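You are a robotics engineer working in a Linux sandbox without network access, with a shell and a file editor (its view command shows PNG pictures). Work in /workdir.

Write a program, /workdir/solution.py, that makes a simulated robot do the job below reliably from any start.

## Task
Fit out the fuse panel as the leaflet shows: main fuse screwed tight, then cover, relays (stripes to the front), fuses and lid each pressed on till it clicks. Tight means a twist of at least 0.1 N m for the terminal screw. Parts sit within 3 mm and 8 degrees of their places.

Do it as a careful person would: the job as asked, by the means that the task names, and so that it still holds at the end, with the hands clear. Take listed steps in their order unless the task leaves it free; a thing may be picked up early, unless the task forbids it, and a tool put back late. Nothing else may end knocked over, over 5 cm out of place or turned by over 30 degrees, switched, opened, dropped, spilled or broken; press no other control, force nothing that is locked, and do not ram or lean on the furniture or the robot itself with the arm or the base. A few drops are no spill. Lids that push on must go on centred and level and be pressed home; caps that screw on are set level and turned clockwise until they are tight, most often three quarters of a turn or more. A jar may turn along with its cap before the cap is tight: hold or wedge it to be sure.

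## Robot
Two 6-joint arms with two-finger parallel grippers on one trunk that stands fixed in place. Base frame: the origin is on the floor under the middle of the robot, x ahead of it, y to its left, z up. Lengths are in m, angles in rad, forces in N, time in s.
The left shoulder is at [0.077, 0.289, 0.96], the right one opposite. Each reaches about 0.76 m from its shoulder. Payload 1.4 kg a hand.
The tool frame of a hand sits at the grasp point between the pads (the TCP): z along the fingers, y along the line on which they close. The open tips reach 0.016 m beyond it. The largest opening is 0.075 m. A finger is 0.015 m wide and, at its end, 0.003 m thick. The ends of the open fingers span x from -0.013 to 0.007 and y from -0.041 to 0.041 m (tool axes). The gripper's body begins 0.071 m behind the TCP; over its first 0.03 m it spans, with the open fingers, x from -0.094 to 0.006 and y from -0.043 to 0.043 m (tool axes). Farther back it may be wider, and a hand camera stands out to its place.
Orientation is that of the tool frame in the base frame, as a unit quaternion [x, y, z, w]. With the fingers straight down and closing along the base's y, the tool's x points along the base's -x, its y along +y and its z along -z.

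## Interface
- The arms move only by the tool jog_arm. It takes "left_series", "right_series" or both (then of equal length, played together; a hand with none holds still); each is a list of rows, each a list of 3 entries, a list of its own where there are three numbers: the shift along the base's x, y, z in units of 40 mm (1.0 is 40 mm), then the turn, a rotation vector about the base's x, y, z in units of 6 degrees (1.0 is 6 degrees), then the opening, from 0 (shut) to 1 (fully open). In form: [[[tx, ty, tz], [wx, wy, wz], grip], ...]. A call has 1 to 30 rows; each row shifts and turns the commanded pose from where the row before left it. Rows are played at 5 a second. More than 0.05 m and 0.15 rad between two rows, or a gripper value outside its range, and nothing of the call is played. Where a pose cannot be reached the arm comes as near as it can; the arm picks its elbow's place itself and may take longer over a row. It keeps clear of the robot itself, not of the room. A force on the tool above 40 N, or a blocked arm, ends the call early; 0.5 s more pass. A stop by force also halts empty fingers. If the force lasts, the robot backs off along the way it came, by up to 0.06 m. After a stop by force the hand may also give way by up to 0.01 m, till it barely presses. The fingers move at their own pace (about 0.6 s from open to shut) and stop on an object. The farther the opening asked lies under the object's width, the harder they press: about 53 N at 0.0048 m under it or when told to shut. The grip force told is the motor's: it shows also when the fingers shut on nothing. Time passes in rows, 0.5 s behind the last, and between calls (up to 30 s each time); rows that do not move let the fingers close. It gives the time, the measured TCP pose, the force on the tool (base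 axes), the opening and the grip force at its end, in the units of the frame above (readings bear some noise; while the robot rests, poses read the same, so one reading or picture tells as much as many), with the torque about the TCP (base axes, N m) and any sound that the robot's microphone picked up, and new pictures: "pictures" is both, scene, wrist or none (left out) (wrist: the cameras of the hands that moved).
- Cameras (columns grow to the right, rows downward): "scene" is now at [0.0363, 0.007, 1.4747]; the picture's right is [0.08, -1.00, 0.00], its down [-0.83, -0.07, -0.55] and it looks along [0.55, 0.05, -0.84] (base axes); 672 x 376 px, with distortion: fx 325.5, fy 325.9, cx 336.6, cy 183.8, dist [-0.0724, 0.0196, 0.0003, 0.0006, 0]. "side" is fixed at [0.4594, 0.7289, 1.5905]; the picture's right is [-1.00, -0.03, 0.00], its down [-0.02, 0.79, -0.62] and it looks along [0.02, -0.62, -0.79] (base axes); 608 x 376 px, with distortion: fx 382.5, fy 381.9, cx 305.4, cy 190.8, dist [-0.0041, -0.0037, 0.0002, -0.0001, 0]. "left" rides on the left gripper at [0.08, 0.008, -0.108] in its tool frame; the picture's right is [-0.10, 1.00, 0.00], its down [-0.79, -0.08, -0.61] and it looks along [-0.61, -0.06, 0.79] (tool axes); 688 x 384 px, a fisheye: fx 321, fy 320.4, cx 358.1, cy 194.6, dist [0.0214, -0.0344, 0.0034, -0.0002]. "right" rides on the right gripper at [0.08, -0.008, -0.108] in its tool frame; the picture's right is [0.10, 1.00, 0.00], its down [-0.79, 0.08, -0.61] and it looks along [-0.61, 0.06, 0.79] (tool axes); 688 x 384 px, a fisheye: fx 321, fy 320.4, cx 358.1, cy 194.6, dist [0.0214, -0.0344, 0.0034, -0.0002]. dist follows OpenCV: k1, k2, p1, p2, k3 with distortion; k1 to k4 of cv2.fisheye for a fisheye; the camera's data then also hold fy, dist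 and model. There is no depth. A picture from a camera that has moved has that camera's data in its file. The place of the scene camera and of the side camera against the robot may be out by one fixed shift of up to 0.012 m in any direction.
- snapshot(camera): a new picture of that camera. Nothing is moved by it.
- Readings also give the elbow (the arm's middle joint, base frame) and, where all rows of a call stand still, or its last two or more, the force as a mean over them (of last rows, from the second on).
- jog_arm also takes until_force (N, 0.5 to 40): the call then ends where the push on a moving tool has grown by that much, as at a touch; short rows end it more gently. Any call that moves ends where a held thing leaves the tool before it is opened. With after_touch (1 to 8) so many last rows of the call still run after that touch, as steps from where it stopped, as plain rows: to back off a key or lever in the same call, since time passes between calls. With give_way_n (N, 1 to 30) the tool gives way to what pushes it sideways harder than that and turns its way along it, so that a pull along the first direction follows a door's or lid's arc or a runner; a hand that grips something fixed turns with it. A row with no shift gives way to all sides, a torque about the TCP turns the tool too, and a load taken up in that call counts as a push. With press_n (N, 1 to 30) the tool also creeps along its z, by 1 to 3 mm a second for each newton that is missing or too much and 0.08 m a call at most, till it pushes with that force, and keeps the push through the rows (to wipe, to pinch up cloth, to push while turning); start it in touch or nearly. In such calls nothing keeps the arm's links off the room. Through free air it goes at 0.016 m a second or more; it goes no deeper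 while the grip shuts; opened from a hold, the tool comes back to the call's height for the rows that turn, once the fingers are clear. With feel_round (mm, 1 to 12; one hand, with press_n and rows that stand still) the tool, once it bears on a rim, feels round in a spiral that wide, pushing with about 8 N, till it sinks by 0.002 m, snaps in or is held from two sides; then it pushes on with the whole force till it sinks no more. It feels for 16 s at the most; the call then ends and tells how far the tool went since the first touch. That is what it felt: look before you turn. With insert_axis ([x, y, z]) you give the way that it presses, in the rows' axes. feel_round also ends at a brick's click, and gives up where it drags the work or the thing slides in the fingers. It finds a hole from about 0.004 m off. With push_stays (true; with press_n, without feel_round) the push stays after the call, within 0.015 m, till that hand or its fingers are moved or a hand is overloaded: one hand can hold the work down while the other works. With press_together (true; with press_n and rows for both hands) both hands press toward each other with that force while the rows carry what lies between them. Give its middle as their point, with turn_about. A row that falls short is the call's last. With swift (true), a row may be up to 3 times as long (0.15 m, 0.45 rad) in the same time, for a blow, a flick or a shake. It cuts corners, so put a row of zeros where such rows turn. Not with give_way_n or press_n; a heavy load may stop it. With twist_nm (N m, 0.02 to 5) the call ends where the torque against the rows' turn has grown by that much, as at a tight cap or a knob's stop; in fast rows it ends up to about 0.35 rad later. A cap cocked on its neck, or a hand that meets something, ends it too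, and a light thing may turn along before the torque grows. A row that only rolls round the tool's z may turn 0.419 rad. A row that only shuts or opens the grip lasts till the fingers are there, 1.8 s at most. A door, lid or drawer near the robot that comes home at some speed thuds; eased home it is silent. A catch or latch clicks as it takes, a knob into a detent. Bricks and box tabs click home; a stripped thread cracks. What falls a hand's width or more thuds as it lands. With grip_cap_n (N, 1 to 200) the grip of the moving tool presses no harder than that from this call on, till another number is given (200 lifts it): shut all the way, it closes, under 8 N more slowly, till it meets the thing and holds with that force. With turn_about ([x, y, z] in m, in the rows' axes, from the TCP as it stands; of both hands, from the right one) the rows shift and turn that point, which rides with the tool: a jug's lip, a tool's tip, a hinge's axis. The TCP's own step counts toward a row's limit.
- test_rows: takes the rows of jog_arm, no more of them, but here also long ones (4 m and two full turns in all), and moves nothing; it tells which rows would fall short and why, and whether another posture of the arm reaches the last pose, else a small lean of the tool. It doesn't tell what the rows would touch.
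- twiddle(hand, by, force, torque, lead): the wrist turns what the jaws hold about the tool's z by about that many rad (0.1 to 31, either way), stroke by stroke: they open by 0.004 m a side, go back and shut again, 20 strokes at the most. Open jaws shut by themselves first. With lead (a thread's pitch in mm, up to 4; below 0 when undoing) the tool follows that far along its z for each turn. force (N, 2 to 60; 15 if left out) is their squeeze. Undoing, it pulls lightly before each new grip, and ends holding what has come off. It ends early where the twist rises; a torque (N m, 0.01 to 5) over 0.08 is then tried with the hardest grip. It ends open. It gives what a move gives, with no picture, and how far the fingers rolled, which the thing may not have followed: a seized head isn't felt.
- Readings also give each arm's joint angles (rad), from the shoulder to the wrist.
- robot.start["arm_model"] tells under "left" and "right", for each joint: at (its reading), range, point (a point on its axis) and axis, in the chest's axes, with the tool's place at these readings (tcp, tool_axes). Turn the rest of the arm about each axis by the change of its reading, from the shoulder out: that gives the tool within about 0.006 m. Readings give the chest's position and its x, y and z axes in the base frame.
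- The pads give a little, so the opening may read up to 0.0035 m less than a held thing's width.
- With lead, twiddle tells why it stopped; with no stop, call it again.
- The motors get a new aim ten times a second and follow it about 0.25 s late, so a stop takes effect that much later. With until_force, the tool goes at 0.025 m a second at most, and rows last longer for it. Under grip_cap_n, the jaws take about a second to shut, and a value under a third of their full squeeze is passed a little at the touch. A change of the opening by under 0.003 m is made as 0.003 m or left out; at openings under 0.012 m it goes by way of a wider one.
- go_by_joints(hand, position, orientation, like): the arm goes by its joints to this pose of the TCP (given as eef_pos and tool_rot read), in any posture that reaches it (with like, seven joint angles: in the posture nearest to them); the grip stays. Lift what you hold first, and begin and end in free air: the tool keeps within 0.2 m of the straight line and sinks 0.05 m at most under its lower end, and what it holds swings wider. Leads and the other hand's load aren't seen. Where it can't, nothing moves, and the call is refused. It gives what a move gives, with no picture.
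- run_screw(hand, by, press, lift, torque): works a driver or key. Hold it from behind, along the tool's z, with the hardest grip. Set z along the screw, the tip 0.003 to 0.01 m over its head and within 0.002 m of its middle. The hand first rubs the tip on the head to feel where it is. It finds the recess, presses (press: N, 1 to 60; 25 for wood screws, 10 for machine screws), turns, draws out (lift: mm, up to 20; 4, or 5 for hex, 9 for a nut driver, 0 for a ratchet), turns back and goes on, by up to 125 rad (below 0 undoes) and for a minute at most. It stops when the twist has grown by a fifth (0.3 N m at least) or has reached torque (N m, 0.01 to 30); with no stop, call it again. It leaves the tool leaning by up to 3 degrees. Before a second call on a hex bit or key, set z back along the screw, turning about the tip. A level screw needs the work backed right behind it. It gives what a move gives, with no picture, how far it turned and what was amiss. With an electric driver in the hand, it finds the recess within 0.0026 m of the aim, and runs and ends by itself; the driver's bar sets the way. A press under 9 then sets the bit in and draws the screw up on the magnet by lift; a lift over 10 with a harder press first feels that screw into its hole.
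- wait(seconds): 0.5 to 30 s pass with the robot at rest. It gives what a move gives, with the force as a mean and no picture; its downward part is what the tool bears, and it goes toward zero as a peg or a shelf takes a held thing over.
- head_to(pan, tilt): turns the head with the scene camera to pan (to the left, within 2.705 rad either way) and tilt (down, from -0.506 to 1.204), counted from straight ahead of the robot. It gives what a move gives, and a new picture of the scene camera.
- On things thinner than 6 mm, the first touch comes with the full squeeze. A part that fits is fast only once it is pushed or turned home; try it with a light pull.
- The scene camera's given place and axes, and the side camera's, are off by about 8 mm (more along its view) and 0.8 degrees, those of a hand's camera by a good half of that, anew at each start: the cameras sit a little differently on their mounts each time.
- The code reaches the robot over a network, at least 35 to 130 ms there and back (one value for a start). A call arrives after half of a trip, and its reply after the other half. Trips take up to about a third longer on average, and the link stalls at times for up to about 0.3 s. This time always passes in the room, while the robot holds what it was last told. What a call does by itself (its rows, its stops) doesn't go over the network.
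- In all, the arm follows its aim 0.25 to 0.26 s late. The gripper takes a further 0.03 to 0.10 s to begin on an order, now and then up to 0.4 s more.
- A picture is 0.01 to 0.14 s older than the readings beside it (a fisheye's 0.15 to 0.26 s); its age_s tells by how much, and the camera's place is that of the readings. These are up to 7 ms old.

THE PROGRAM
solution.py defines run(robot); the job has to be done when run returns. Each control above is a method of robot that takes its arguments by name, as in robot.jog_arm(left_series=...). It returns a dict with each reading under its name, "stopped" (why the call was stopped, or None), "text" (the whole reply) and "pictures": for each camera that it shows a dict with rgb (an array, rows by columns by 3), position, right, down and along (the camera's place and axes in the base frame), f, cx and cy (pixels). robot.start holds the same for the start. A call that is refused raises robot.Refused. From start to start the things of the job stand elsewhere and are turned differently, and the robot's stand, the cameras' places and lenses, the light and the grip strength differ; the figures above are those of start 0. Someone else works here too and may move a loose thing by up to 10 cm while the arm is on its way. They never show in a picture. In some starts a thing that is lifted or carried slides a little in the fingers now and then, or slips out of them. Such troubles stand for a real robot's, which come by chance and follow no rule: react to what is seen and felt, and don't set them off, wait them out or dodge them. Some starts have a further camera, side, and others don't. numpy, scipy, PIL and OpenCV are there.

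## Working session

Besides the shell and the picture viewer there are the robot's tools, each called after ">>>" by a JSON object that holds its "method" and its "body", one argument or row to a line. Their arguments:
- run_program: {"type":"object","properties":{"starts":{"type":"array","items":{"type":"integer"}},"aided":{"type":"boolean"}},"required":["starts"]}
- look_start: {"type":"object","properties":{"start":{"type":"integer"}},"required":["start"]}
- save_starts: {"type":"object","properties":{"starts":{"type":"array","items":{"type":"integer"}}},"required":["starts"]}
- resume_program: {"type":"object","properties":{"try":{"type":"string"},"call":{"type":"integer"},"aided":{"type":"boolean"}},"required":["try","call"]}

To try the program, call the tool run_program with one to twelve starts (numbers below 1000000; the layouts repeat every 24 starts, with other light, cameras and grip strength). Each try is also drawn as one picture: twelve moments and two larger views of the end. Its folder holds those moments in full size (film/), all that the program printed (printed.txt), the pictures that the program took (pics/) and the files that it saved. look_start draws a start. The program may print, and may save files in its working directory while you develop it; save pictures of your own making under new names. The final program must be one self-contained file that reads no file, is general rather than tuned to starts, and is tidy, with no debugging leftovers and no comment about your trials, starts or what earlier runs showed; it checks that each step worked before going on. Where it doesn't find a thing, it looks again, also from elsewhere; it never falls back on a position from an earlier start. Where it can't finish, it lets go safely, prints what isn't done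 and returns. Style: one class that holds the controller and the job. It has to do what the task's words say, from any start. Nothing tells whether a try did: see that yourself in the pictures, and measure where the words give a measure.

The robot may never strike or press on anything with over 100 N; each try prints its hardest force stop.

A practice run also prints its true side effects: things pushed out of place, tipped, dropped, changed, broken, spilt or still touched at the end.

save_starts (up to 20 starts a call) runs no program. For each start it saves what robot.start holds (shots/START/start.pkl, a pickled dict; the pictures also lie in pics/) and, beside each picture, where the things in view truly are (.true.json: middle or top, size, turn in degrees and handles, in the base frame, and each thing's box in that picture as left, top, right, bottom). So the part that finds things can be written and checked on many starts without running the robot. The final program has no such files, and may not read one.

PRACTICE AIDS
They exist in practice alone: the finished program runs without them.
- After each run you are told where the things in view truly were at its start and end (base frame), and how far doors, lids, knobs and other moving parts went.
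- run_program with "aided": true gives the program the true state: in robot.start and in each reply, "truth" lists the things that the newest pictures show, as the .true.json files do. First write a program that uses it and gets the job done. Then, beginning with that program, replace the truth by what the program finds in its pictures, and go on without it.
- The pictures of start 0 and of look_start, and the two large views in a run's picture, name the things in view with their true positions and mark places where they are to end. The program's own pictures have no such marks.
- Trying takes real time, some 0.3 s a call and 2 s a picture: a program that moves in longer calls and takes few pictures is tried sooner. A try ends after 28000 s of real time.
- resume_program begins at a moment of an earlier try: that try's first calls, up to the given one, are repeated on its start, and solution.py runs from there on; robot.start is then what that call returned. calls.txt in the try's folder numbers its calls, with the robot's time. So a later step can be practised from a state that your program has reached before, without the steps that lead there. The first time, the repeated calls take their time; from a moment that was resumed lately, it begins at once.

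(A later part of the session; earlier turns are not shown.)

```bash
cd /workdir; cat dev/job.py | sed -n 420,830p
```

```text
                self.move(hand, goal, 0.01, look=True)
            self.sight(hand, root)
            self.check_hold(hand)
            self.height(hand, self.pose(root) @ seat)
        return self.pose(root) @ seat

    def seen_off(self, hand, root, place):
        """The held thing's shift from place as the camera shows it: under load the readings are no guide."""
        local = self.local[hand]
        self.sight(hand, root, learn=False)
        self.height(hand, self.pose(root) @ place)
        off, self.local[hand] = (inverse(self.pose(root) @ place) @ self.pose(self.held(hand).name))[:3, 3], local
        return off

    def enter(self, hand, root, seat):
        """Lowers the held thing into its seat on root. Where it meets the rim, it is lifted and tried at the next likely spot."""
        name = self.held(hand).name
        size = kind(name)
        spots = np.mgrid[-6:6.1:0.25, -6:6.1:0.25].reshape(2, -1).T * MM
        axes = turn((0, 0, heading_of(inverse(self.things[name].at))))[:2, :2]
        left = np.ones(len(spots))
        for attempt in range(3 if size is KINDS["screw"] else 2):
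            place = self.line_up(hand, root, seat, (size.hover, size.entry + 3.5 * MM)[attempt > 0:])
            odds = (1 + ((spots @ axes / (size.stray + 2 * MM * self.things[name].slid, 0.9 * MM)) ** 2).sum(1)) ** -2
            self.trim(hand, 0.6)
            lead = np.zeros(2)
            for peck in range(6):
                spot = spots[(odds * left).argmax()]
                rim = raised(place @ flat(*(spot + lead)), size.entry)
                rows = [(6, 0), (6, 0), (3.5, 0)] * (peck > 0) + [(1.5, 0), (-0.5, 0), (-2.5, 0), (-2.5, 3), (-2.5, 6)]
                self.play(hand, [self.holding(hand, raised(rim, height * MM), force) for height, force in rows], look=True)
                off = self.seen_off(hand, root, seat)
                self.note("peck", spot / MM, lead / MM, off / MM, self.held_truth(hand))
                if off[2] < size.entry - 1.4 * MM:
                    return self.pose(root) @ seat
                for tried, weight in ((off[:2], 0.92), (spot, 0.45)):
                    left *= 1 - weight * np.exp(-(np.linalg.norm(spots - tried, axis=1) / size.play) ** 4)
                lead += np.clip(0.7 * (spot - off[:2]), -MM, MM)
            self.play(hand, [self.holding(hand, raised(rim, 8 * MM))])
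        raise Trouble(f"the {name} does not go into its place")

    def release(self, hand, on, pose, look=False):
        name = self.held(hand).name
        self.attach(name, on, pose)
        self.set_opening(hand, min(self.opening(hand) + (6.5 if kind(name) is KINDS["screw"] else 10) * MM, FULL_OPENING))
        self.move(hand, raised(self.tool(hand), kind(name).depth + 8 * MM), 0.01, trim=1, look=look)

    def set_down(self, hand, on, at):
        """Puts the held thing on the table, or into a holder."""
        thing = self.held(hand)
        if on in (None, "panel"):
            self.travel(hand, raised(self.pose(on) @ at, 0.02) @ inverse(thing.at), look=True)
            if on:
                self.sight(hand, on)
            self.check_hold(hand)
            self.move(hand, raised(self.pose(on) @ at, -5 * MM) @ inverse(thing.at), 4 * MM, until_force=7)
            self.height(hand, self.pose(on) @ at)
            self.trim(hand, 1)
            thing.found = thing.askew = False
        else:
            if thing.name == "driver":
                forward = at @ flat(yaw=heading_of(inverse(thing.at)))
                self.line_up(hand, on, forward @ flat(-0.05) @ inverse(forward) @ at, (0.048,))
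            place = self.enter(hand, on, at)
            heights = np.linspace(kind(thing.name).entry - 5 * MM, -MM, 5)
            self.play(hand, [self.holding(hand, raised(place, height)) for height in heights], until_force=12)
            entry = kind(thing.name).entry
            if self.height(hand, place) > (entry / 2 if thing.name == "driver" else max(entry / 2, entry - 3 * MM)):
                raise Trouble(f"the {thing.name} sticks in the {on}")
        self.release(hand, on, self.pose(on) @ at)

    def fetch(self, name, seats):
        """Takes the thing so that it can go on one of the panel's seats, and tells with which hand and on which."""
        thing = self.things[name]
        for _ in range(8):
            if thing.on in SIDE and thing.goal.final:
                seat = thing.goal.at
                if not name.startswith("screw"):
                    # Should the rest go amiss, the next attempt puts the part back and takes it anew.
                    thing.goal = SimpleNamespace(final=False, on=thing.home[0], at=thing.home[1])
                return thing.on, seat
            if thing.on in SIDE:
                self.set_down(thing.on, thing.goal.on, thing.goal.at)
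            if thing.lost:
                self.find_again(name)
            if not self.things[self.root(name)].found:
                self.overlook(self.root(name))
            places = [self.pose("panel") @ seat for seat in seats]
            # A thing that lies askew is first set down where it comes to rest level.
            plan = self.plan_stopover(name, places) if thing.askew else None
            direct = plan is None and self.plan(name, self.pose(name), places)
            plan = plan or direct or self.plan_stopover(name, places)
            if plan is None:
                break
            holder = "panel" if direct else plan.holder
            thing.goal = SimpleNamespace(final=bool(direct), on=holder, at=inverse(self.pose(holder)) @ plan.seat)
            self.pick(name, plan)
        raise Trouble(f"no grasp takes the {name} to its place")

    def press(self, hand, aim, point, limit):
        """Pushes down with a point of the tool, harder and harder, until a click is heard or the force is at its limit."""
        for force in range(14, 90, 7):
            stopped = self.clicked or self.play(hand, [pushing(hand, aim, point, (0, 0, -f)) for f in (force - 4, force)], 1)
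            self.force(hand, f"press {force}")
            if stopped or self.clicked or self.now[f"{hand}_contact_force"][2] > limit:
                break
        self.play(hand, [aim])

    def press_with_tips(self, hand, name):
        """Presses on the top of a thing with shut fingers until it clicks."""
        tool, top = self.tool(hand), self.pose(name) @ flat(z=kind(name).top)
        top = flat(*top[:3, 3]) @ pinch(0, 0, heading_of(tool), tilt_of(tool))
        self.grip[hand] = 0.0
        self.move(hand, raised(top, 0.014), trim=1, still=3, look=True)
        self.locate(self.wrist_view(hand), "panel", [name])
        self.move(hand, raised(top, 2 * MM), 4 * MM)
        self.press(hand, self.as_read(hand, top), CORNER, 35)
        self.move(hand, raised(top, 0.025), 0.01, trim=0)

    def click_in(self, name, seats):
        hand, seat = self.fetch(name, seats)
        size, self.clicked = kind(name), False
        place = self.enter(hand, "panel", seat)
        self.play(hand, [self.holding(hand, raised(place, height), 4) for height in np.linspace(size.entry - 5 * MM, 0, 4)])
        self.press(hand, self.holding(hand, place), self.things[name].at[:3, 3], 27)
        if not self.clicked and self.seen_off(hand, "panel", seat)[2] > size.entry - 1.4 * MM:
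            raise Trouble(f"the {name} is not in its place")
        self.release(hand, "panel", place)
        self.things[name].found = True
        if not self.clicked:
            self.press_with_tips(hand, name)
        if not self.clicked:
            raise Trouble(f"the {name} did not click")
        self.things[name].fast = True

    # ------------------------------------------------------------ the main fuse and its screws
    def lay_main_fuse(self):
        hand, seat = self.fetch("main fuse", both_ways(0, -113, 14.3))
        place = self.enter(hand, "panel", seat)
        self.play(hand, [self.holding(hand, raised(place, -0.5 * MM), force) for force in (3, 0)])
        self.release(hand, "panel", place, look=True)
        fit = self.fit_part(self.sight(hand, "panel"), "main fuse", spread(np.array([2, 2, 1.5]), np.array([3, 3, 3])))
        off = gap(self.pose("main fuse"), fit.pose)
        self.note("LAID", off[:3] / MM, off[3:] / DEG, fit.match)
        self.things["main fuse"].found = fit.match < 0.55 or (np.abs(off[:3]).max() < 3 * MM and np.abs(off[3:]).max() < 8 * DEG)
        if not self.things["main fuse"].found:
            raise Trouble("the main fuse does not lie on its posts")

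    def first_turn(self, hand, seats):
        """Of seats that lie all round, clockwise, the few in a row through which the hand can best turn the held screw."""
        boxes, body, ease = self.obstacles(), self.bulk("main fuse")[:1], []
        for seat in seats:
            tool = self.pose("panel") @ seat @ inverse(self.held(hand).at)
            margin = min(self.reachable(hand, raised(tool, lift)) for lift in (0, 0.03))
            ease.append(min(2.5 * margin - 0.1, 1 + margin / 20, self.clearance(hand, [tool], 0.013, body) / (5 * MM),
                            0.6 + self.clearance(hand, [tool], 0.013, boxes) / (2.5 * MM)))
        runs = [np.minimum.accumulate(np.roll(ease, -k)[:5]) for k in range(len(seats))]
        first = np.argmax([2 * run[0] + run.clip(0, 0.3).sum() + 0.2 * (run > 0).sum() for run in runs])
        return (2 * seats)[first:first + max((runs[first] > 0).sum(), 2)]

    def start_screw(self, name, post):
        """Puts a screw into its post and gives it a first turn by hand. Let go any higher than the thread, it would topple."""
        seats = [raised(post, THREAD) @ flat(yaw=-yaw * DEG) for yaw in range(0, 360, 10)]
        hand, _ = self.fetch(name, seats)
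        seats = self.first_turn(hand, seats)
        place = self.enter(hand, "panel", seats[0])
        self.note("start turn", len(seats) * 10 - 10, "heading", heading_of(self.tool(hand)) / DEG)
        for count in range(3):
            turns = seats[::-1] + seats if count else seats[:1] + seats
            rows = [(turns[0], 2)] + [(seat, 5 + 2 * count) for seat in turns] + [(seats[-1], 1)]
            self.play(hand, [self.holding(hand, raised(self.pose("panel") @ seat, -MM), force) for seat, force in rows], look=True)
            if self.seen_off(hand, "panel", seats[-1])[2] < 1.7 * MM:
                break
        self.release(hand, "panel", place, look=True)
        self.sight(hand, "panel")
        rise = self.seen_rise(hand, post)
        if rise is not None and rise < 2 * MM:
            raise Trouble(f"the {name} does not stand in its post")

    def stroke_room(self, hand, at, post):
        """The lowest and highest yaw of the driver, held as at says, that the arm reaches over a post."""
        axis, boxes = self.pose("panel") @ raised(post, HEAD), self.obstacles(["driver"])
        away = axis[:3, 3] - arm_base(hand)
        middle = np.arctan2(away[1], away[0]) - heading_of(axis @ inverse(at))

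        def free(yaw):
            tool = axis @ flat(yaw=yaw) @ inverse(at)
            return self.reachable(hand, raised(tool, 0.005)) > 0.07 and self.clearance(hand, [tool], 0.034, boxes) > 0

        return [middle + sign * 4 * DEG * len(list(itertools.takewhile(free, middle + sign * np.arange(4, 65, 4) * DEG))) for sign in (-1, 1)]

    def driver_well_held(self):
        """Whether enough of the handle's thick part lies between the pads, at about the angle at which it was taken."""
        driver = self.things["driver"]
        x, _, z = carry(driver.at, np.outer(np.arange(63, 90), (0, 0, MM))).T / MM
        return ((x < 6) & (z < 16) & (x > z - 22)).sum() > 12 and abs(tilt_of(driver.at) - driver.tilt) < 15 * DEG

    def fetch_driver(self):
        driver = self.things["driver"]
        for _ in range(5):
            if driver.on in SIDE:
                self.check_hold(driver.on)
                if self.driver_well_held():
                    return driver.on
                self.put_driver_back()
            if driver.lost:
                self.find_again("driver")
            if not self.things["stand"].found:
                self.overlook("stand")
            pose, options = self.pose("driver"), []
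            for option in self.grasps("driver", pose, range(30, 71, 5)):
                if self.clearance(option.hand, [pose @ option.grasp], option.opening, self.obstacles(["driver"])) > 0:
                    sweep = min(np.ptp(self.stroke_room(option.hand, inverse(option.grasp), post)) for post in POSTS)
                    options.append((4 * min(sweep, 104 * DEG) + min(sweep, 120 * DEG) / 2 + min(option.margin, 0.4) / 2 - option.tilt, option))
            if options:
                self.pick("driver", max(options, key=lambda option: option[0])[1])
        raise Trouble("no grasp takes the screwdriver")

    def twist(self, hand):
        """The torque with which the screw resists the driver."""
        force = self.now.get(f"{hand}_mean force", self.now[f"{hand}_contact_force"])
        return self.now[f"{hand}_ft_torque"][2] + np.cross(self.tool(hand)[:3, 3] - self.pose("driver")[:3, 3], force)[2]

    def seen_rise(self, hand, post):
        """How far a screw stands up from the copper tab on its post, by how much of the tab it hides; None if none shows."""
        view, tab = self.wrist_view(hand), self.pose("panel") @ post
        spots = np.mgrid[-7:7.1:0.5, -7.5:7.6:0.5, :1].reshape(3, -1).T * MM
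        pixels = project(view, carry(tab, spots))
        solids = solids_of(self.assembly("panel", ["screw 0", "screw 1"]), self.pose("panel"), 0.1 * MM)
        shown = in_picture(view, pixels) & ~hidden(view.pose[:3, 3], carry(tab, spots), solids)
        if shown.sum() < 300:
            return None
        red, _, blue = ((sample(view.rgb, pixels[None, shown])[0] + 4) / table_colour(view)).T
        copper = np.clip((red - blue) / (red + blue), -0.1, 0.25)
        slope = carry(inverse(tab), view.pose[:3, 3]) - spots[shown]
        slope, spots = slope[:, :2] / slope[:, 2:], spots[shown, :2] / MM

        def covers(low, high, radius):
            height = np.clip(-(spots * slope).sum(1) / (slope ** 2).sum(1), low, high)
            return np.clip(radius - np.linalg.norm(spots + height[:, None] * slope, axis=1) + 0.5, 0, 1)

        # Blur and shade make the screw look somewhat taller and its travel shorter than they are.
        rises = np.arange(-1, 10, 0.2)
        fits = [np.corrcoef(-copper, np.max([covers(rise + 2, rise + 4, 5.2), covers(rise, rise + 2, 4), covers(0, rise, 2.7)], 0))[0, 1]
                for rise in rises]
        self.note("rise", rises[np.argmax(fits)], max(fits), self.screw_truth())
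        return (rises[np.argmax(fits)] - 1.1) / 0.78 * MM if max(fits) > 0.75 else None

    def stray(self, hand):
        """By how much the held thing truly lies off the place where the hand's aim should have put it."""
        thing = self.held(hand)
        self.sight(hand, "panel", learn=False)
        self.check_hold(hand)
        return gap(true_tool(hand, self.aim[hand], self.errors[hand]) @ thing.at, self.pose(thing.name))

    def tighten(self, name, post):
        """Runs a screw down in quarter turns: the leaning hand swings round it, lifts the tip and swings back."""
        hand, driver = self.fetch_driver(), self.things["driver"]
        low, high = self.stroke_room(hand, driver.at, post)
        last, middle, first = yaws = (low + high) / 2 + np.array([-0.5, 0, 0.5]) * STROKE
        rise = (inverse(post) @ self.things[name].at)[2, 3]
        self.note("strokes", (high - low) / DEG, "from", heading_of(flat(yaw=first) @ inverse(self.things["driver"].at)) / DEG)

        def tip(yaw, height, force=0.0):
            """Under load the hand also draws back or pushes on, to undo what the driver has pivoted in the fingers."""
            stray = np.array([np.interp(yaw, yaws, column) for column in strays.T])
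            draw = np.clip(0.7 * (tilt_of(driver.at) - driver.tilt) / DEG, -3, 3) * min((first - yaw) / (30 * DEG), 1) * (force > 5) * MM
            ahead = turn((0, 0, heading_of(inverse(driver.at))))[:, 0]
            spot = self.pose("panel") @ raised(post, rise + HEAD + height * MM) @ flat(yaw=yaw) @ frame(-draw * ahead)
            return self.holding(hand, self.local[hand] @ nudged(spot, -stray), force)

        def back(yaw, height=4.5):
            return [tip(y, height) for y in (yaw, *eased(yaw, first, 7))] + [tip(first, 3), tip(first, 1.5)]

        self.line_up(hand, "panel", raised(post, rise + HEAD) @ flat(yaw=first), (0.035, 0.011))
        self.trim(hand, 0.5)
        strays = np.tile(self.stray(hand), (3, 1))
        rises, weight = [], self.now[f"{hand}_contact_force"][2]
        for k in (1, 0):
            self.play(hand, [tip(yaw, 10) for yaw in eased(yaws[k + 1], yaws[k], 6)], look=True)
            with contextlib.suppress(Trouble):
                strays[:k + 1] = self.stray(hand)
        idle = [self.twist(hand)]
        self.play(hand, back(last, 8), look=True, swift=True)
        while len(rises) < 16 or rises[-16] - rise > 0.8 * MM:
            rises.append(rise)
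            for attempt in range(3):
                error = self.stray(hand) - strays[2]
                self.note("hover", len(rises) - 1, error[:3] / MM, "tilt", np.arccos(-self.things["driver"].at[2, 2]) / DEG, self.screw_truth())
                if self.now[f"{hand}_contact_force"][2] > weight + 4.5:
                    error[2] = min(error[2], 0)
                strays[2] += 0.6 * error
                if np.linalg.norm(error[:2]) < 2 * MM and abs(error[2]) < 2.5 * MM:
                    break
                self.play(hand, back(first - 15 * DEG)[::3], look=True, swift=True)
            if not self.driver_well_held():
                self.play(hand, [tip(first, height) for height in (6, 12, 18, 24)])
                raise Trouble("the screwdriver has slid in the fingers")
            seen = self.seen_rise(hand, post)
            rise = rise if seen is None else np.clip(0.7 * rise + 0.3 * seen, 0, THREAD + MM)
            path = np.linspace(first - 2 * DEG, last, 17)[1:] if rise < 1.1 * MM else eased(first - 2 * DEG, last, 9)
            turning = [tip(first - 1 * DEG, -1), tip(first - 2 * DEG, -2.5, 3)] + [tip(yaw, -2.5, 7.5) for yaw in path]
            stopped = self.play(hand, turning, swift=True, twist_nm=0.15)
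            self.check_grip(hand)
            yaw = middle + wrap(yaw_of(inverse(self.pose("panel")) @ self.pose("driver")) - middle) if stopped else last
            height = self.height(hand, self.pose("panel") @ raised(post, HEAD + rise))
            self.note("turned", (first - yaw) / DEG, "twist", self.twist(hand), height / MM)
            if height < -8 * MM and seen is None:
                self.play(hand, [tip(yaw, height) for height in (0, 6, 12, 18)])
                raise Trouble(f"the screwdriver does not meet the {name}")
            for nudge in range(14 if stopped else 0):
                twist = self.twist(hand) - np.median(idle)
                if twist >= TIGHT or yaw < last - 4 * DEG or (nudge > 3 and twist < 0.08):
                    break
                yaw -= 2.5 * DEG
                self.play(hand, [tip(yaw, -2.5, 8)], 2)
                self.note("twist", self.twist(hand), self.height(hand, self.pose("panel") @ raised(post, HEAD)), self.screw_truth())
            twist, rise = self.twist(hand) - np.median(idle), max(rise - 0.23 * MM * (height < 0), 0)
            idle.append(self.twist(hand))
            yaw += (2.5 + 4 * max(twist, 0)) * DEG
            if twist >= TIGHT and rise < 1.5 * MM:
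                self.play(hand, [tip(yaw, height) for height in (-2.5, -2.5, 1, 6, 12, 18)])
                self.note("lifted", self.screw_truth())
                self.things[name].at = post
                return
            self.things[name].at = raised(post, rise)
            self.play(hand, [tip(yaw, -1)] * (2 if twist > 0.1 else 0) + back(yaw), look=True, swift=True)
        raise Trouble(f"the {name} does not get tight")

    # ------------------------------------------------------------ the job
    def get_ready(self):
        self.survey()
        for hand in SIDE:
            self.find_mount(hand)

    def put_driver_back(self):
        driver = self.things["driver"]
        if driver.on != "stand":
            hand = driver.on if driver.on in SIDE else self.fetch_driver()
            self.set_down(hand, "stand", flat(0, 0, 6 * MM, yaw_of(driver.home[1])))

    def next_of(self, word, colour):
        parts = [thing for name, thing in self.things.items()
                 if name.startswith(word + " ") and name[-1].isdigit() and colour_of(thing.model) == colour and not thing.fast]
        return min(parts, key=lambda thing: thing.on == word + " rack").name

    def click_next(self, word, colour, seats):
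        self.click_in(self.next_of(word, colour), seats)

    def steps(self):
        yield "finding the parts", self.get_ready
        yield "laying the main fuse", self.lay_main_fuse
        for k in (0, 1):
            yield f"starting screw {k}", partial(self.start_screw, f"screw {k}", POSTS[k])
        for k in (0, 1):
            yield f"tightening screw {k}", partial(self.tighten, f"screw {k}", POSTS[k])
        yield "putting the screwdriver back", self.put_driver_back
        yield "the cover", partial(self.click_in, "cover", both_ways(0, -113, 0))
        for colour, x, y in RELAY_PLACES:
            yield f"a {colour} relay", partial(self.click_next, "relay", colour, both_ways(x, y, 0)[:1])
        for colour, x, y in FUSE_PLACES:
            yield f"a {colour} fuse", partial(self.click_next, "fuse", colour, both_ways(x, y, 0))
        yield "the lid", partial(self.click_in, "lid", both_ways(0, 0, -8.4))

    def recover(self, afresh):
        """Lifts the hands into free air and looks the table over again. Afresh, a held thing is put back first."""
        for hand in SIDE:
            tool, thing = self.tool(hand), self.held(hand)
            if tool[2, 3] < TABLE + 0.12:
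                self.move(hand, raised(tool, 0.035), 8 * MM, trim=1)
            if thing:
                self.check_grip(hand)
                if afresh or thing.home[0] and not self.things[thing.home[0]].found:
                    self.survey()
                if afresh:
                    self.set_down(hand, *thing.home)
        if not any(map(self.held, SIDE)):
            self.survey()

    def attempt(self, label, step):
        for count in range(5):
            try:
                if count:
                    self.recover(count == 2)
                step()
                return True
            except Exception as trouble:
                print(f"{label}: {trouble}")
                self.note("TROUBLE", label, trouble, "" if isinstance(trouble, Trouble) else __import__("traceback").format_exc())
        return False

    def let_go(self, hand):
        """Puts what the hand holds back where it came from, or else on a free spot of the table."""
        thing = self.held(hand)
        spots = (pose for poses in self.free_spots(thing.name) for pose in poses if self.reachable(hand, pose @ inverse(thing.at)) > 0.05)
        for place in [thing.home] + [(None, pose) for pose in itertools.islice(spots, 2)]:
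                if self.held(hand):
                    self.move(hand, raised(self.tool(hand), 0.03), 8 * MM, trim=1)
                    self.set_down(hand, *place)

    def run(self):
        steps = list(self.steps())
        while steps and self.attempt(*steps[0]):
            del steps[0]
        for hand in filter(self.held, SIDE):
            self.let_go(hand)
        for hand in SIDE:
                self.park(hand)
        print("Not done: " + ", ".join(label for label, _ in steps) if steps else "The fuse panel is fitted out.")
```

```bash
cd /workdir; cat dev/ctl.py; cat dev/hook.py; cat build.py
```

```text
from models import *

CAMERA_MOUNT = {"right": frame((0.0800, -0.0077, -0.1070), turn((-0.534, -0.484, 1.4157))),
                "left": frame((0.0800, 0.0078, -0.1060), turn((-0.496, -0.547, 1.6020)))}
JITTER = spread(0.8, 0.17)
FUSE_RACK = (("orange", "green", "orange", "yellow"), ("yellow", "blue", "green", "red"))
RELAY_RACK = (("white", "blue"), ("white", "brown"))


class Trouble(Exception):
    pass


class Base:
    def __init__(self, robot):
        self.robot = robot
        self.now = robot.start
        self.grip = {hand: 1.0 for hand in SIDE}
        self.aim = {hand: self.reading(hand) for hand in SIDE}
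        self.sag = {hand: np.zeros(6) for hand in SIDE}
        self.errors = {hand: ARM_GUESS.copy() for hand in SIDE}
        self.doubt = {hand: np.diag(ARM_DOUBT ** 2) for hand in SIDE}
        self.local = {hand: np.eye(4) for hand in SIDE}
        self.mount = dict(CAMERA_MOUNT)
        self.clicked = False
        self.learnt = set()
        self.things = {}
        self.add("panel", panel_model(), at=flat(z=PLATE))
        for name, part in (("fuse rack", rack_model(159.3)), ("relay rack", rack_model(119.6)), ("tray", tray_model()),
                           ("cover", cover_model()), ("lid", lid_model()), ("stand", stand_model()),
                           ("leaflet", leaflet_model())):
            self.add(name, part, at=flat(z=TABLE))
        self.add("driver", driver_model(), "stand", flat(0, 0, 6.5 * MM))
        self.add("main fuse", main_fuse_model(), "tray", flat(0, 0, 20 * MM))
        for k, x in enumerate((-22, 22)):
            self.add(f"screw {k}", screw_model(), "tray", flat(x * MM, -58 * MM, 23.5 * MM))
        for r, row in enumerate(FUSE_RACK):
            for c, colour in enumerate(row):
                self.add(f"fuse {r}{c}", fuse_model(colour), "fuse rack", flat(0.024 - 0.048 * r, 0.054 - 0.036 * c, 0.026))
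        for r, row in enumerate(RELAY_RACK):
            for c, colour in enumerate(row):
                self.add(f"relay {r}{c}", relay_model(colour), "relay rack", flat(0.026 - 0.052 * r, 0.03 - 0.06 * c, 0.026, c * (2 * r - 1) * np.pi / 2))

    def note(self, *words):
        pass

    # ------------------------------------------------------------ what is where
    def add(self, name, part, on=None, at=None):
        self.things[name] = SimpleNamespace(name=name, model=part, on=on, at=at, surveyed=None, fast=False, lost=False,
                                            found=name[-1].isdigit(), askew=False, slid=False, home=None, goal=None, tilt=None)

    def pose(self, name):
        if name is None or name in SIDE:
            return np.eye(4) if name is None else self.tool(name)
        return self.pose(self.things[name].on) @ self.things[name].at

    def root(self, name):
        on = self.things[name].on
        return name if on is None or on in SIDE else self.root(on)

    def attach(self, name, on, pose=None):
        thing = self.things[name]
        thing.on, thing.at = on, inverse(self.pose(on)) @ (self.pose(name) if pose is None else pose)

    def assembly(self, name, without=()):
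        return joined((np.eye(4), self.things[name].model), *[(thing.at, self.assembly(thing.name, without))
                      for thing in self.things.values() if thing.on == name and thing.name not in without])

    def held(self, hand):
        return next((thing for thing in self.things.values() if thing.on == hand), None)

    def bulk(self, name):
        return [(self.pose(name) @ inner, corners) for inner, corners in self.things[name].model.bulk]

    def obstacles(self, without=()):
        return [part for name, thing in self.things.items()
                if thing.on not in SIDE and not thing.lost and name not in without for part in self.bulk(name)]

    # ------------------------------------------------------------ the arms
    def reading(self, hand):
        return frame(self.now[f"{hand}_eef_pos"], Rotation.from_quat(self.now[f"{hand}_tool_rot"]).as_matrix())

    def opening(self, hand):
        return self.now[f"{hand}_opening"]

    def tool(self, hand):
        return self.local[hand] @ true_tool(hand, self.reading(hand), self.errors[hand])

    def as_read(self, hand, goal, rounds=3):
        """What the arm reads when its tool is truly at goal."""
        goal = read = inverse(self.local[hand]) @ goal
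        for _ in range(rounds):
            read = nudged(read, gap(true_tool(hand, read, self.errors[hand]), goal))
        return read

    def play(self, hand, poses, still=0, look=False, **options):
        """Takes the hand's aim through poses (as read), one a row where a row can go that far."""
        path, pace = [self.aim[hand]], 3 if options.get("swift") else 1
        for pose in poses:
            path += straight(path[-1], pose, 0.048 * pace, 0.145 * pace)
        steps = [gap(a, b) for a, b in zip(path, path[1:])]
        if look and steps and np.linalg.norm(steps[-1][:3]) > 6 * MM:
            # A sudden stop leaves the arm swinging, the more so the farther it reaches.
            steps[-1:] = 0.7 * steps[-1], 0.3 * steps[-1]
            still = max(still, 1 + (np.linalg.norm(path[-1][:3, 3] - arm_base(hand)) > 0.66))
        steps += [np.zeros(6)] * max(still, look)
        rows = [[(step[:3] / 0.04).tolist(), (step[3:] / (6 * DEG)).tolist(), self.grip[hand]] for step in steps]
        self.aim[hand] = path[-1]
        while rows:
            batch, rows = rows[:30], rows[30:]
            pictures = {"pictures": "wrist"} if look and not rows else {}
            self.now = self.robot.jog_arm(**{f"{hand}_series": batch}, **options, **pictures)
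            self.clicked |= "snap" in self.now["text"] or "click" in self.now["text"]
            if self.now["stopped"]:
                self.aim[hand] = nudged(self.reading(hand), self.sag[hand])
                self.check_grip(hand)
                break
        return self.now["stopped"]

    def trim(self, hand, share):
        """Takes up a share of the gap that sag and friction leave between the aim and the arm."""
        change = share * gap(self.aim[hand], self.reading(hand))
        self.aim[hand], self.sag[hand] = nudged(self.aim[hand], change), self.sag[hand] + change

    def set_opening(self, hand, opening):
        self.grip[hand] = float(opening / FULL_OPENING)
        self.play(hand, [], 1)

    def move(self, hand, goal, step=0.02, trim=0.6, **options):
        self.trim(hand, trim)
        return self.play(hand, straight(self.aim[hand], self.as_read(hand, goal), step), **options)

    def miss(self, hand, goal, point=(0, 0, 0.016)):
        return gap(self.tool(hand) @ frame(point), goal @ frame(point))

    def clearance(self, hand, tools, opening, boxes, load=None):
        points, room = hand_points(opening)
        if load is not None:
            extra = carry(load.at, box_points(load.model))
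            points, room = np.vstack([points, extra]), np.r_[room, np.zeros(len(extra))]
        return min((distances(carry(tool, points), boxes) - room).min() for tool in tools)

    def travel(self, hand, goal, look=False):
        """Goes to goal over the top of whatever is in the way."""
        self.trim(hand, 0.7)
        start, end, boxes = self.aim[hand], self.as_read(hand, goal), self.obstacles()
        best = None
        for lift in (0, 0.015, 0.03, 0.05, 0.075, 0.1, 0.13):
            height = min(start[2, 3], end[2, 3]) + lift
            up, down = (raised(pose, max(height - pose[2, 3], 0)) for pose in (start, end))
            across = swept(hand, up, down)
            truly = [true_tool(hand, pose, self.errors[hand]) for pose in across]
            tools = [pose for a, b in zip(truly, truly[1:]) for pose in straight(a, b, 0.012)] or truly
            room = self.clearance(hand, tools, max(self.opening(hand), self.grip[hand] * FULL_OPENING), boxes, self.held(hand))
            if best is None or room > best[0]:
                best = room, (straight(start, up) if height > start[2, 3] else []) + across + (straight(down, end) if height > end[2, 3] else [])
            if room > 0.02:
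                break
        self.note("travel room", best[0] / MM, "lift", lift)
        if best[0] < -3 * MM or joint_margin(hand, end) < -0.15:
            raise Trouble(f"the {hand} arm has no free way to its goal")
        path = [start]
        for pose in best[1]:
            path += straight(path[-1], arm_chain(hand, within_limits(hand, pose))[0], 0.045, 0.14)
        if self.play(hand, path[1:], look=look):
            if self.held(hand):
                self.play(hand, [], 3)
            raise Trouble(f"the {hand} arm was stopped on its way: {self.now['stopped']}")

    def park(self, hand):
        goal = leaning((0.25, -0.47 * SIDE[hand], 0.97))
        if np.linalg.norm(gap(self.tool(hand), goal)[:3]) > 0.05:
            self.travel(hand, goal)

    # ------------------------------------------------------------ seeing
    def wrist_view(self, hand):
        if hand not in (self.now.get("pictures") or ()):
            self.play(hand, [], look=True)
        view = make_view(self.now["pictures"][hand])
        view.hand, view.read, view.opening = hand, self.reading(hand), self.opening(hand)
        self.aim_view(view, self.tool(hand))
        hulls = hand_hulls(view.opening)
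        view.shade = np.zeros(view.rgb.shape[:2], np.float32)
        for hull in hulls:
            self.shade(view, carry(self.tool(hand), hull))
        return view

    def aim_view(self, view, tool):
        view.pose = tool @ self.mount[view.hand]
        view.blockers = [hull_solid(carry(tool, hull), 0.8 * MM) for hull in hand_hulls(view.opening)]

    def shade(self, view, points):
        middles = (points[:, None] + points[None]).reshape(-1, 3) / 2
        cv2.fillConvexPoly(view.shade, cv2.convexHull(np.round(project(view, middles)).astype(np.int32)), 1.0)

    def find_mount(self, hand):
        """Finds where the hand's camera truly sits, from the outline of the fingers in its pictures."""
        tool, doubt, found = np.eye(4), spread(6, 0.5), 0
        for opening in (0.075, 0.04, 0.02, 0.06, 0.03):
            self.grip[hand] = opening / FULL_OPENING
            self.play(hand, [], 2, look=True)
            view = self.wrist_view(hand)
            view.pose, view.blockers = CAMERA_MOUNT[hand], []
            shifts = [(0, 0, 0)] if found else [(0, 0, 0), *(np.vstack([np.eye(3), -np.eye(3)]) * 7 * MM)]
            fits = [fit_edges(view, finger_model(view.opening), tool, doubt, start=frame(shift) @ tool,
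                              reaches=(4, 3, 2, 2) if found else (14, 10, 7, 5, 3, 2, 2)) for shift in shifts]
            fit = max(fits, key=lambda fit: fit.match)
            self.note("mount", hand, fit.match, gap(np.eye(4), fit.pose) / MM)
            if fit.match > 0.65:
                tool, doubt, found = fit.pose, np.linalg.inv(np.linalg.inv(doubt) + fit.information), found + 1
            if found == 2:
                self.mount[hand] = inverse(tool) @ CAMERA_MOUNT[hand]
                return
        raise Trouble(f"the {hand} camera does not show the fingers")

    def survey(self):
        """Finds roughly, with the scene camera, the things that stand on the table."""
        for hand in SIDE:
            self.park(hand)
        self.now = self.robot.head_to(pan=0.0, tilt=0.95)
        view = make_view(self.now["pictures"]["scene"])
        view.shade = np.zeros(view.rgb.shape[:2], np.float32)
        for name in ("panel", "leaflet", "stand", "fuse rack", "relay rack", "tray", "cover", "lid"):
            thing, part = self.things[name], self.assembly(name)
            if thing.on is None and not thing.lost and (thing.surveyed is None or name not in ("panel", "leaflet")):
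                yaws = np.arange(-30, 31, 2) if name in ("panel", "leaflet") else np.arange(-90, 90, 6)
                around, span = flat(0.58, 0, thing.at[2, 3]), np.array([0.33, 0.56])
                if thing.surveyed is not None:
                    around, span, yaws = thing.at, 0.14, yaw_of(thing.at) / DEG + np.arange(-48, 49, 6)
                pose, score = search(view, part, around, span, yaws * DEG, 3 * MM)
                self.note("survey", name, pose[:2, 3], yaw_of(pose) / DEG, score)
                if thing.surveyed is None or np.linalg.norm(gap(thing.surveyed, pose)[:2]) > 0.008:
                    thing.at, thing.surveyed, thing.found = pose, pose, False
            for inner, corners in part.bulk:
                self.shade(view, carry(self.pose(name) @ inner, np.array(np.meshgrid(*corners.T)).reshape(3, -1).T))

    def blockers(self, without):
        return [planes for name, thing in self.things.items() if name not in without and self.root(name) not in without
                and name not in ("leaflet",) for planes in solids_of(thing.model, self.pose(name), -0.5 * MM)]

    def locate(self, view, name, without=(), span=0.02, learn=True, within=np.inf):
        """Fits a thing that stands on the table to a hand's picture, and learns from it how the arm errs."""
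        hand, thing, part = view.hand, self.things[name], self.assembly(name, without)
        errors, before = self.errors[hand], self.local[hand]
        self.local[hand] = np.eye(4)
        tool = true_tool(hand, view.read, errors)
        self.aim_view(view, tool)
        slopes = np.array([gap(tool, true_tool(hand, view.read, errors + 1e-6 * row)) / 1e-6 for row in np.eye(len(errors))]).T
        blockers = self.blockers([name]) + [planes for other in without for planes in solids_of(self.things[other].model, self.pose(other), -1 * MM)]

        def starts():
            yield thing.at, NARROW
            yield thing.at, WIDE
            yaws = yaw_of(thing.at) + (np.arange(-6, 7, 2) if name == "panel" else np.arange(-45, 46, 5)) * DEG
            for sought in [self.assembly(name)] + [part] * (len(without) > 0):
                for height in (0, -0.012, 0.012) if name == "panel" else (0,):
                    yield search(view, sought, raised(thing.at, height), span, yaws, 2 * MM)[0], WIDE
            for hop in HOPS if name != "panel" else ():
                yield levelled(best[0].pose, thing.at[2, 3]) @ hop, NARROW

        best = None
        for start, reaches in starts():
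            prior = thing.at if name == "panel" else start
            over = lever(tool[:3, 3], prior[:3, 3])
            doubt = over @ (slopes @ self.doubt[hand] @ slopes.T + JITTER) @ over.T
            if name != "panel":
                doubt += spread(np.array([6, 6, 0.2]), np.array([0.1, 0.1, 4]))
            fit = fit_edges(view, part, prior, doubt, blockers, start, reaches)
            if best is None or merit(fit) > merit(best[0]):
                best = fit, prior, over, doubt
            if fit.match > (0.62 if span < 0.04 else 0.75) and fit.count > 60:
                break
        fit, prior, over, doubt = best
        self.note("locate", name, fit.match, fit.count, gap(thing.at, fit.pose)[:3] / MM, gap(thing.at, fit.pose)[3:] / DEG)
        self.shown(view, part, fit.pose, blockers)
        shift = np.linalg.norm(carry(fit.pose @ inverse(thing.at), tool[:3, 3]) - tool[:3, 3])
        self.note("   shift", shift / MM)
        enough = 0.36 if shift < 3 * MM and fit.count > 80 else 0.52 if name == "panel" and shift > 5 * MM else 0.44
        if fit.match < enough or fit.count < 30 or shift > within:
            self.local[hand] = before
            self.aim_view(view, self.tool(hand))
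            return False
        gain = learn * self.doubt[hand] @ (over @ slopes).T @ np.linalg.inv(doubt)
        self.errors[hand] = errors - gain @ gap(prior, fit.pose)
        self.doubt[hand] = self.doubt[hand] - gain @ (doubt - np.linalg.inv(np.linalg.inv(doubt) + fit.information)) @ gain.T
        seen = true_tool(hand, view.read, self.errors[hand]) @ inverse(tool) @ fit.pose
        if name != "panel":
            thing.at = levelled(seen, thing.at[2, 3])
        self.local[hand] = thing.at @ inverse(seen)
        self.aim_view(view, self.tool(hand))
        return True

    def shown(self, view, part, pose, blockers=()):
        pass

    def reachable(self, hand, goal):
        return joint_margin(hand, self.as_read(hand, goal, 1))

    def learn_arm(self, hand):
        """Looks at the panel from a few sides."""
        panel, side, learnt = self.pose("panel"), SIDE[hand], 0
        for x, y, z, heading, tilt in ((-30, 20, 140, 10, 10), (-10, 40, 90, 45, 25), (-10, 60, 70, -25, 30), (0, 20, 60, 20, 45),
                                       (-60, 0, 170, 0, 15), (-40, 80, 110, 30, 20), (-20, 0, 100, 0, 30)):
            place = carry(panel, np.array([x, -side * y, z]) * MM)
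            goal = next((pose for pose in (leaning(place, side * heading * DEG, (tilt + more) * DEG) for more in range(0, 40, 5))
                         if self.reachable(hand, pose) > 0.1), None)
            if goal is None:
                continue
            self.travel(hand, goal, look=True)
            learnt += self.locate(self.wrist_view(hand), "panel", self.loose_on("panel"), 0.05 if learnt < 2 else 0.02)
            if learnt == 4:
                self.learnt.add(hand)
                self.things["panel"].found = True
                return
        raise Trouble(f"the {hand} camera does not find the panel")
import sys, os, pickle, time, traceback
from viz import *
from job import kind
np.set_printoptions(linewidth=220,suppress=True,precision=2,floatmode='fixed')
class Spy:
    def __init__(s,robot,owner): s._r=robot; s.start=robot.start; s.Refused=robot.Refused; s.n=0; s.owner=owner
    def __getattr__(s,k):
        f=getattr(s._r,k)
        def g(**kw):
            r=f(**kw)
            if k!='test_rows': s.n+=1
            s.owner.called(k,kw,r); return r
        return g
def fmt(w):
    if isinstance(w,(float,np.floating)): return f'{w:.2f}' if abs(w)>=0.1 or w==0 else f'{w:.4f}'
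    return str(w)
class Debug:
    verbose=True
    def begin(s,robot):
        s.robot=Spy(robot,s); s.views=0; s.truth={}; s.tag=''; s.t0=time.time()
    def note(s,*w):
        with open('dbg.txt','a') as f: print(f'[{s.robot.n}]',*[fmt(x) for x in w],file=f)
    def called(s,k,kw,r):
        extra=[l for l in r['text'].split('\n') if not l.startswith(('left_','right_','chest','head','t:','truth')) and 'joints allow' not in l and l.strip()]
        if extra or r.get('stopped'): s.note('   <<',k,r.get('t'),r.get('stopped') or '',' | '.join(extra)[:400])
        for t in r.get('truth') or []: s.truth[(t['name'],)]=t
        s.last_truth=r.get('truth') or getattr(s,'last_truth',[])
        with open('replies.pkl','ab') as f: pickle.dump((s.robot.n,k,kw,{a:b for a,b in r.items() if a!='pictures'}),f)
    def wrist_view(s,hand):
        v=super().wrist_view(hand); v.n=s.robot.n
        os.makedirs('v',exist_ok=True)
        pic=dict(s.now['pictures'][hand]); 
        pickle.dump((hand,dict(s.now,pictures={hand:pic}),s.state()),open(f'v/{v.n:04d}.pkl','wb'))
        return v
    def shown(s,view,part,pose,blockers=()):
        if not hasattr(view,'im'): view.im=up(view,2,1.15)
        if len(part.marks): draw(view.im,view,part,pose,2,blockers=blockers)
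        os.makedirs('v',exist_ok=True)
        cv2.imwrite(f'v/{getattr(view,"n",s.robot.n):04d}.jpg',(view.im[::-1,::-1] if view.fisheye else view.im)[:,:,::-1],[1,88])
    def state(s):
        d={k:v for k,v in s.__dict__.items() if k not in('robot','now','things','t0')}
        d['things']={k:{a:b for a,b in t.__dict__.items() if a!='model'} for k,t in s.things.items()}
        return d
    def restore(s,d):
        d=dict(d); T=d.pop('things'); s.__dict__.update(d)
        for k,t in T.items():
            if k=='screwdriver': k='stand'; t=dict(t,name=k)
            s.things[k].__dict__.update(t)
            if k[-1].isdigit() and t['on']: s.things[k].found=True
    def checkpoint(s,name):
        pickle.dump((s.robot.n,s.state()),open(f'ck_{name}.pkl','wb')); s.note('CHECKPOINT',name,'call',s.robot.n,'t',s.now['t'],'real',time.time()-s.t0)
    def resume(s,run,name):
        n,d=pickle.load(open(f'/workdir/runs/{run}/ck_{name}.pkl','rb')); d.pop('truth',None); s.restore(d); s.robot.n=n
    def tell(s,*names):
        for t in s.last_truth:
            if any(n in t['name'] for n in names): s.note('   truth',t['name'],t['centre'],'yaw',t['yaw'],'tilt',t['tilt'],t['foot_top_z'])
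    def force(s,hand,label=''):
        r=s.now; T=inverse(s.pose('panel'))@s.tool(hand)
        s.note(label,'t',r['t'],'tip',carry(T,[0,0,0.016])*1e3,'F',np.array(r.get(hand+'_mean force',r[hand+'_contact_force'])),'M',np.array(r[hand+'_ft_torque']),'open',r[hand+'_opening']*1e3,r[hand+'_finger_force'])
    def screw_truth(s): return [(t['yaw'],t['foot_top_z'][1]) for t in s.last_truth if 'terminal screw' in t['name'] and t['centre'][2]>0.775]
    def held_truth(s,hand):
        th=s.held(hand); P=s.pose(th.name); c=carry(P,[0,0,(kind(th.name).top+kind(th.name).foot)/2]); w=th.name.split()[0]
        T=[t for t in s.last_truth if w in t['name'] and (w!='fuse' or t['name'].endswith(' fuse'))]
        if not T: return ''
        t=min(T,key=lambda t:np.linalg.norm(t['centre']-c)); return ('truth-est',np.array(t['centre'])*1e3-c*1e3,'tilt',t['tilt'],'est',round(np.arccos(min(P[2,2],1))/DEG,1))
"""Merges dev/{core,models,ctl,job}.py into one file without the development hooks."""
import ast, re, sys
DEBUG={'note','shown','force','height'}
def strip(path):
    src=open(path).read(); tree=ast.parse(src); lines=src.split('\n'); drop=set()
    for node in ast.walk(tree):
        if isinstance(node,ast.FunctionDef) and node.name in('note','shown'):
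            drop|=set(range(node.lineno,node.end_lineno+2))
        elif isinstance(node,ast.ClassDef) and node.name=='Trouble':
            drop|=set(range(node.lineno,node.end_lineno+3))
        elif isinstance(node,ast.ImportFrom) and node.names[0].name=='*':
            drop.add(node.lineno)
        elif isinstance(node,ast.Expr) and isinstance(node.value,ast.Call) and isinstance(node.value.func,ast.Attribute) \
                and isinstance(node.value.func.value,ast.Name) and node.value.func.value.id=='self' and node.value.func.attr in DEBUG:
            drop|=set(range(node.lineno,node.end_lineno+1))
    return '\n'.join(l for i,l in enumerate(lines,1) if i not in drop).strip('\n')
core,models,ctl,job=(strip(f'dev/{n}.py') for n in('core','models','ctl','job'))
ctl_head,ctl_body=ctl.split('class Base:\n'); job_head,job_body=job.split('class Job(Base):\n')
HEAD='''"""Fits out a fuse panel: main fuse and its two screws, cover, four relays, eight fuses and the lid.

The scene camera finds the things roughly. The hands' cameras then fit edge models to them, which also
teaches how far each arm truly lies from its readings. Every step is checked, and tried again if need be.
"""
'''
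text=HEAD+core+'\n\n\n'+models+'\n\n\n'+ctl_head.strip('\n')+'\n'+job_head.strip('\n')+'\n\n\n'+'class FusePanelJob:\n    """Holds the robot, what is known of its arms and of the things, and the steps of the job."""\n\n'+ctl_body+'\n\n'+job_body+'\n\n\ndef run(robot):\n    FusePanelJob(robot).run()\n'
text=text.replace('Trouble','RuntimeError')
ast.parse(text)
open(sys.argv[1] if len(sys.argv)>1 else 'final.py','w').write(text)
print(len(text.split('\n')),'lines')
```

>>> {"method": "run_program", "body": {
  "starts": [73]
}}

```text
start 73: the program ran to its end; ended at 1017 s after 418 calls; force stops 0; side effects: none; picture: runs/058_start73/film.png
truly, at the start (base frame, m): main fuse middle [0.762, -0.164, 0.763], turned -107.0 degrees; green fuse middle [0.527, 0.325, 0.771], turned -108.0 degrees; yellow fuse middle [0.493, 0.375, 0.771], turned -108.0 degrees; red fuse middle [0.459, 0.272, 0.771], turned -108.0 degrees; orange fuse middle [0.516, 0.291, 0.771], turned -108.0 degrees; blue fuse middle [0.482, 0.341, 0.771], turned -108.0 degrees; orange fuse middle [0.539, 0.359, 0.771], turned -108.0 degrees; yellow fuse middle [0.504, 0.257, 0.771], turned -108.0 degrees; green fuse middle [0.47, 0.306, 0.771], turned -108.0 degrees; blue relay middle [0.536, -0.233, 0.773], turned -144.0 degrees; white relay middle [0.459, -0.215, 0.773], turned -54.0 degrees; white relay middle [0.501, -0.184, 0.773], turned -54.0 degrees; brown relay middle [0.494, -0.264, 0.773], turned 36.0 degrees; terminal screw middle [0.724, -0.213, 0.76], turned -107.0 degrees; terminal screw middle [0.766, -0.226, 0.76], turned -107.0 degrees; terminal cover middle [0.678, -0.324, 0.755], turned -112.0 degrees
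truly, at the end (base frame, m): main fuse middle [0.615, -0.103, 0.787], turned -90.0 degrees; green fuse middle [0.639, 0.122, 0.775], turned -90.0 degrees; yellow fuse middle [0.591, 0.06, 0.775], turned -90.0 degrees; red fuse middle [0.639, 0.06, 0.775], turned -90.0 degrees; orange fuse middle [0.591, 0.091, 0.775], turned -90.0 degrees; blue fuse middle [0.591, 0.122, 0.775], turned -90.0 degrees; orange fuse middle [0.639, 0.029, 0.775], turned -90.0 degrees; yellow fuse middle [0.639, 0.091, 0.775], turned -90.0 degrees; green fuse middle [0.591, 0.029, 0.775], turned -90.0 degrees; blue relay middle [0.639, -0.014, 0.778], turned -90.0 degrees; white relay middle [0.591, -0.014, 0.778], turned -90.0 degrees; white relay middle [0.639, -0.06, 0.778], turned -90.0 degrees; brown relay middle [0.591, -0.06, 0.778], turned -90.0 degrees; terminal screw middle [0.641, -0.103, 0.782], turned -108.0 degrees; terminal screw middle [0.59, -0.103, 0.782], turned -139.0 degrees; terminal cover middle [0.615, -0.103, 0.785], turned -90.0 degrees
The fuse panel is fitted out.
```

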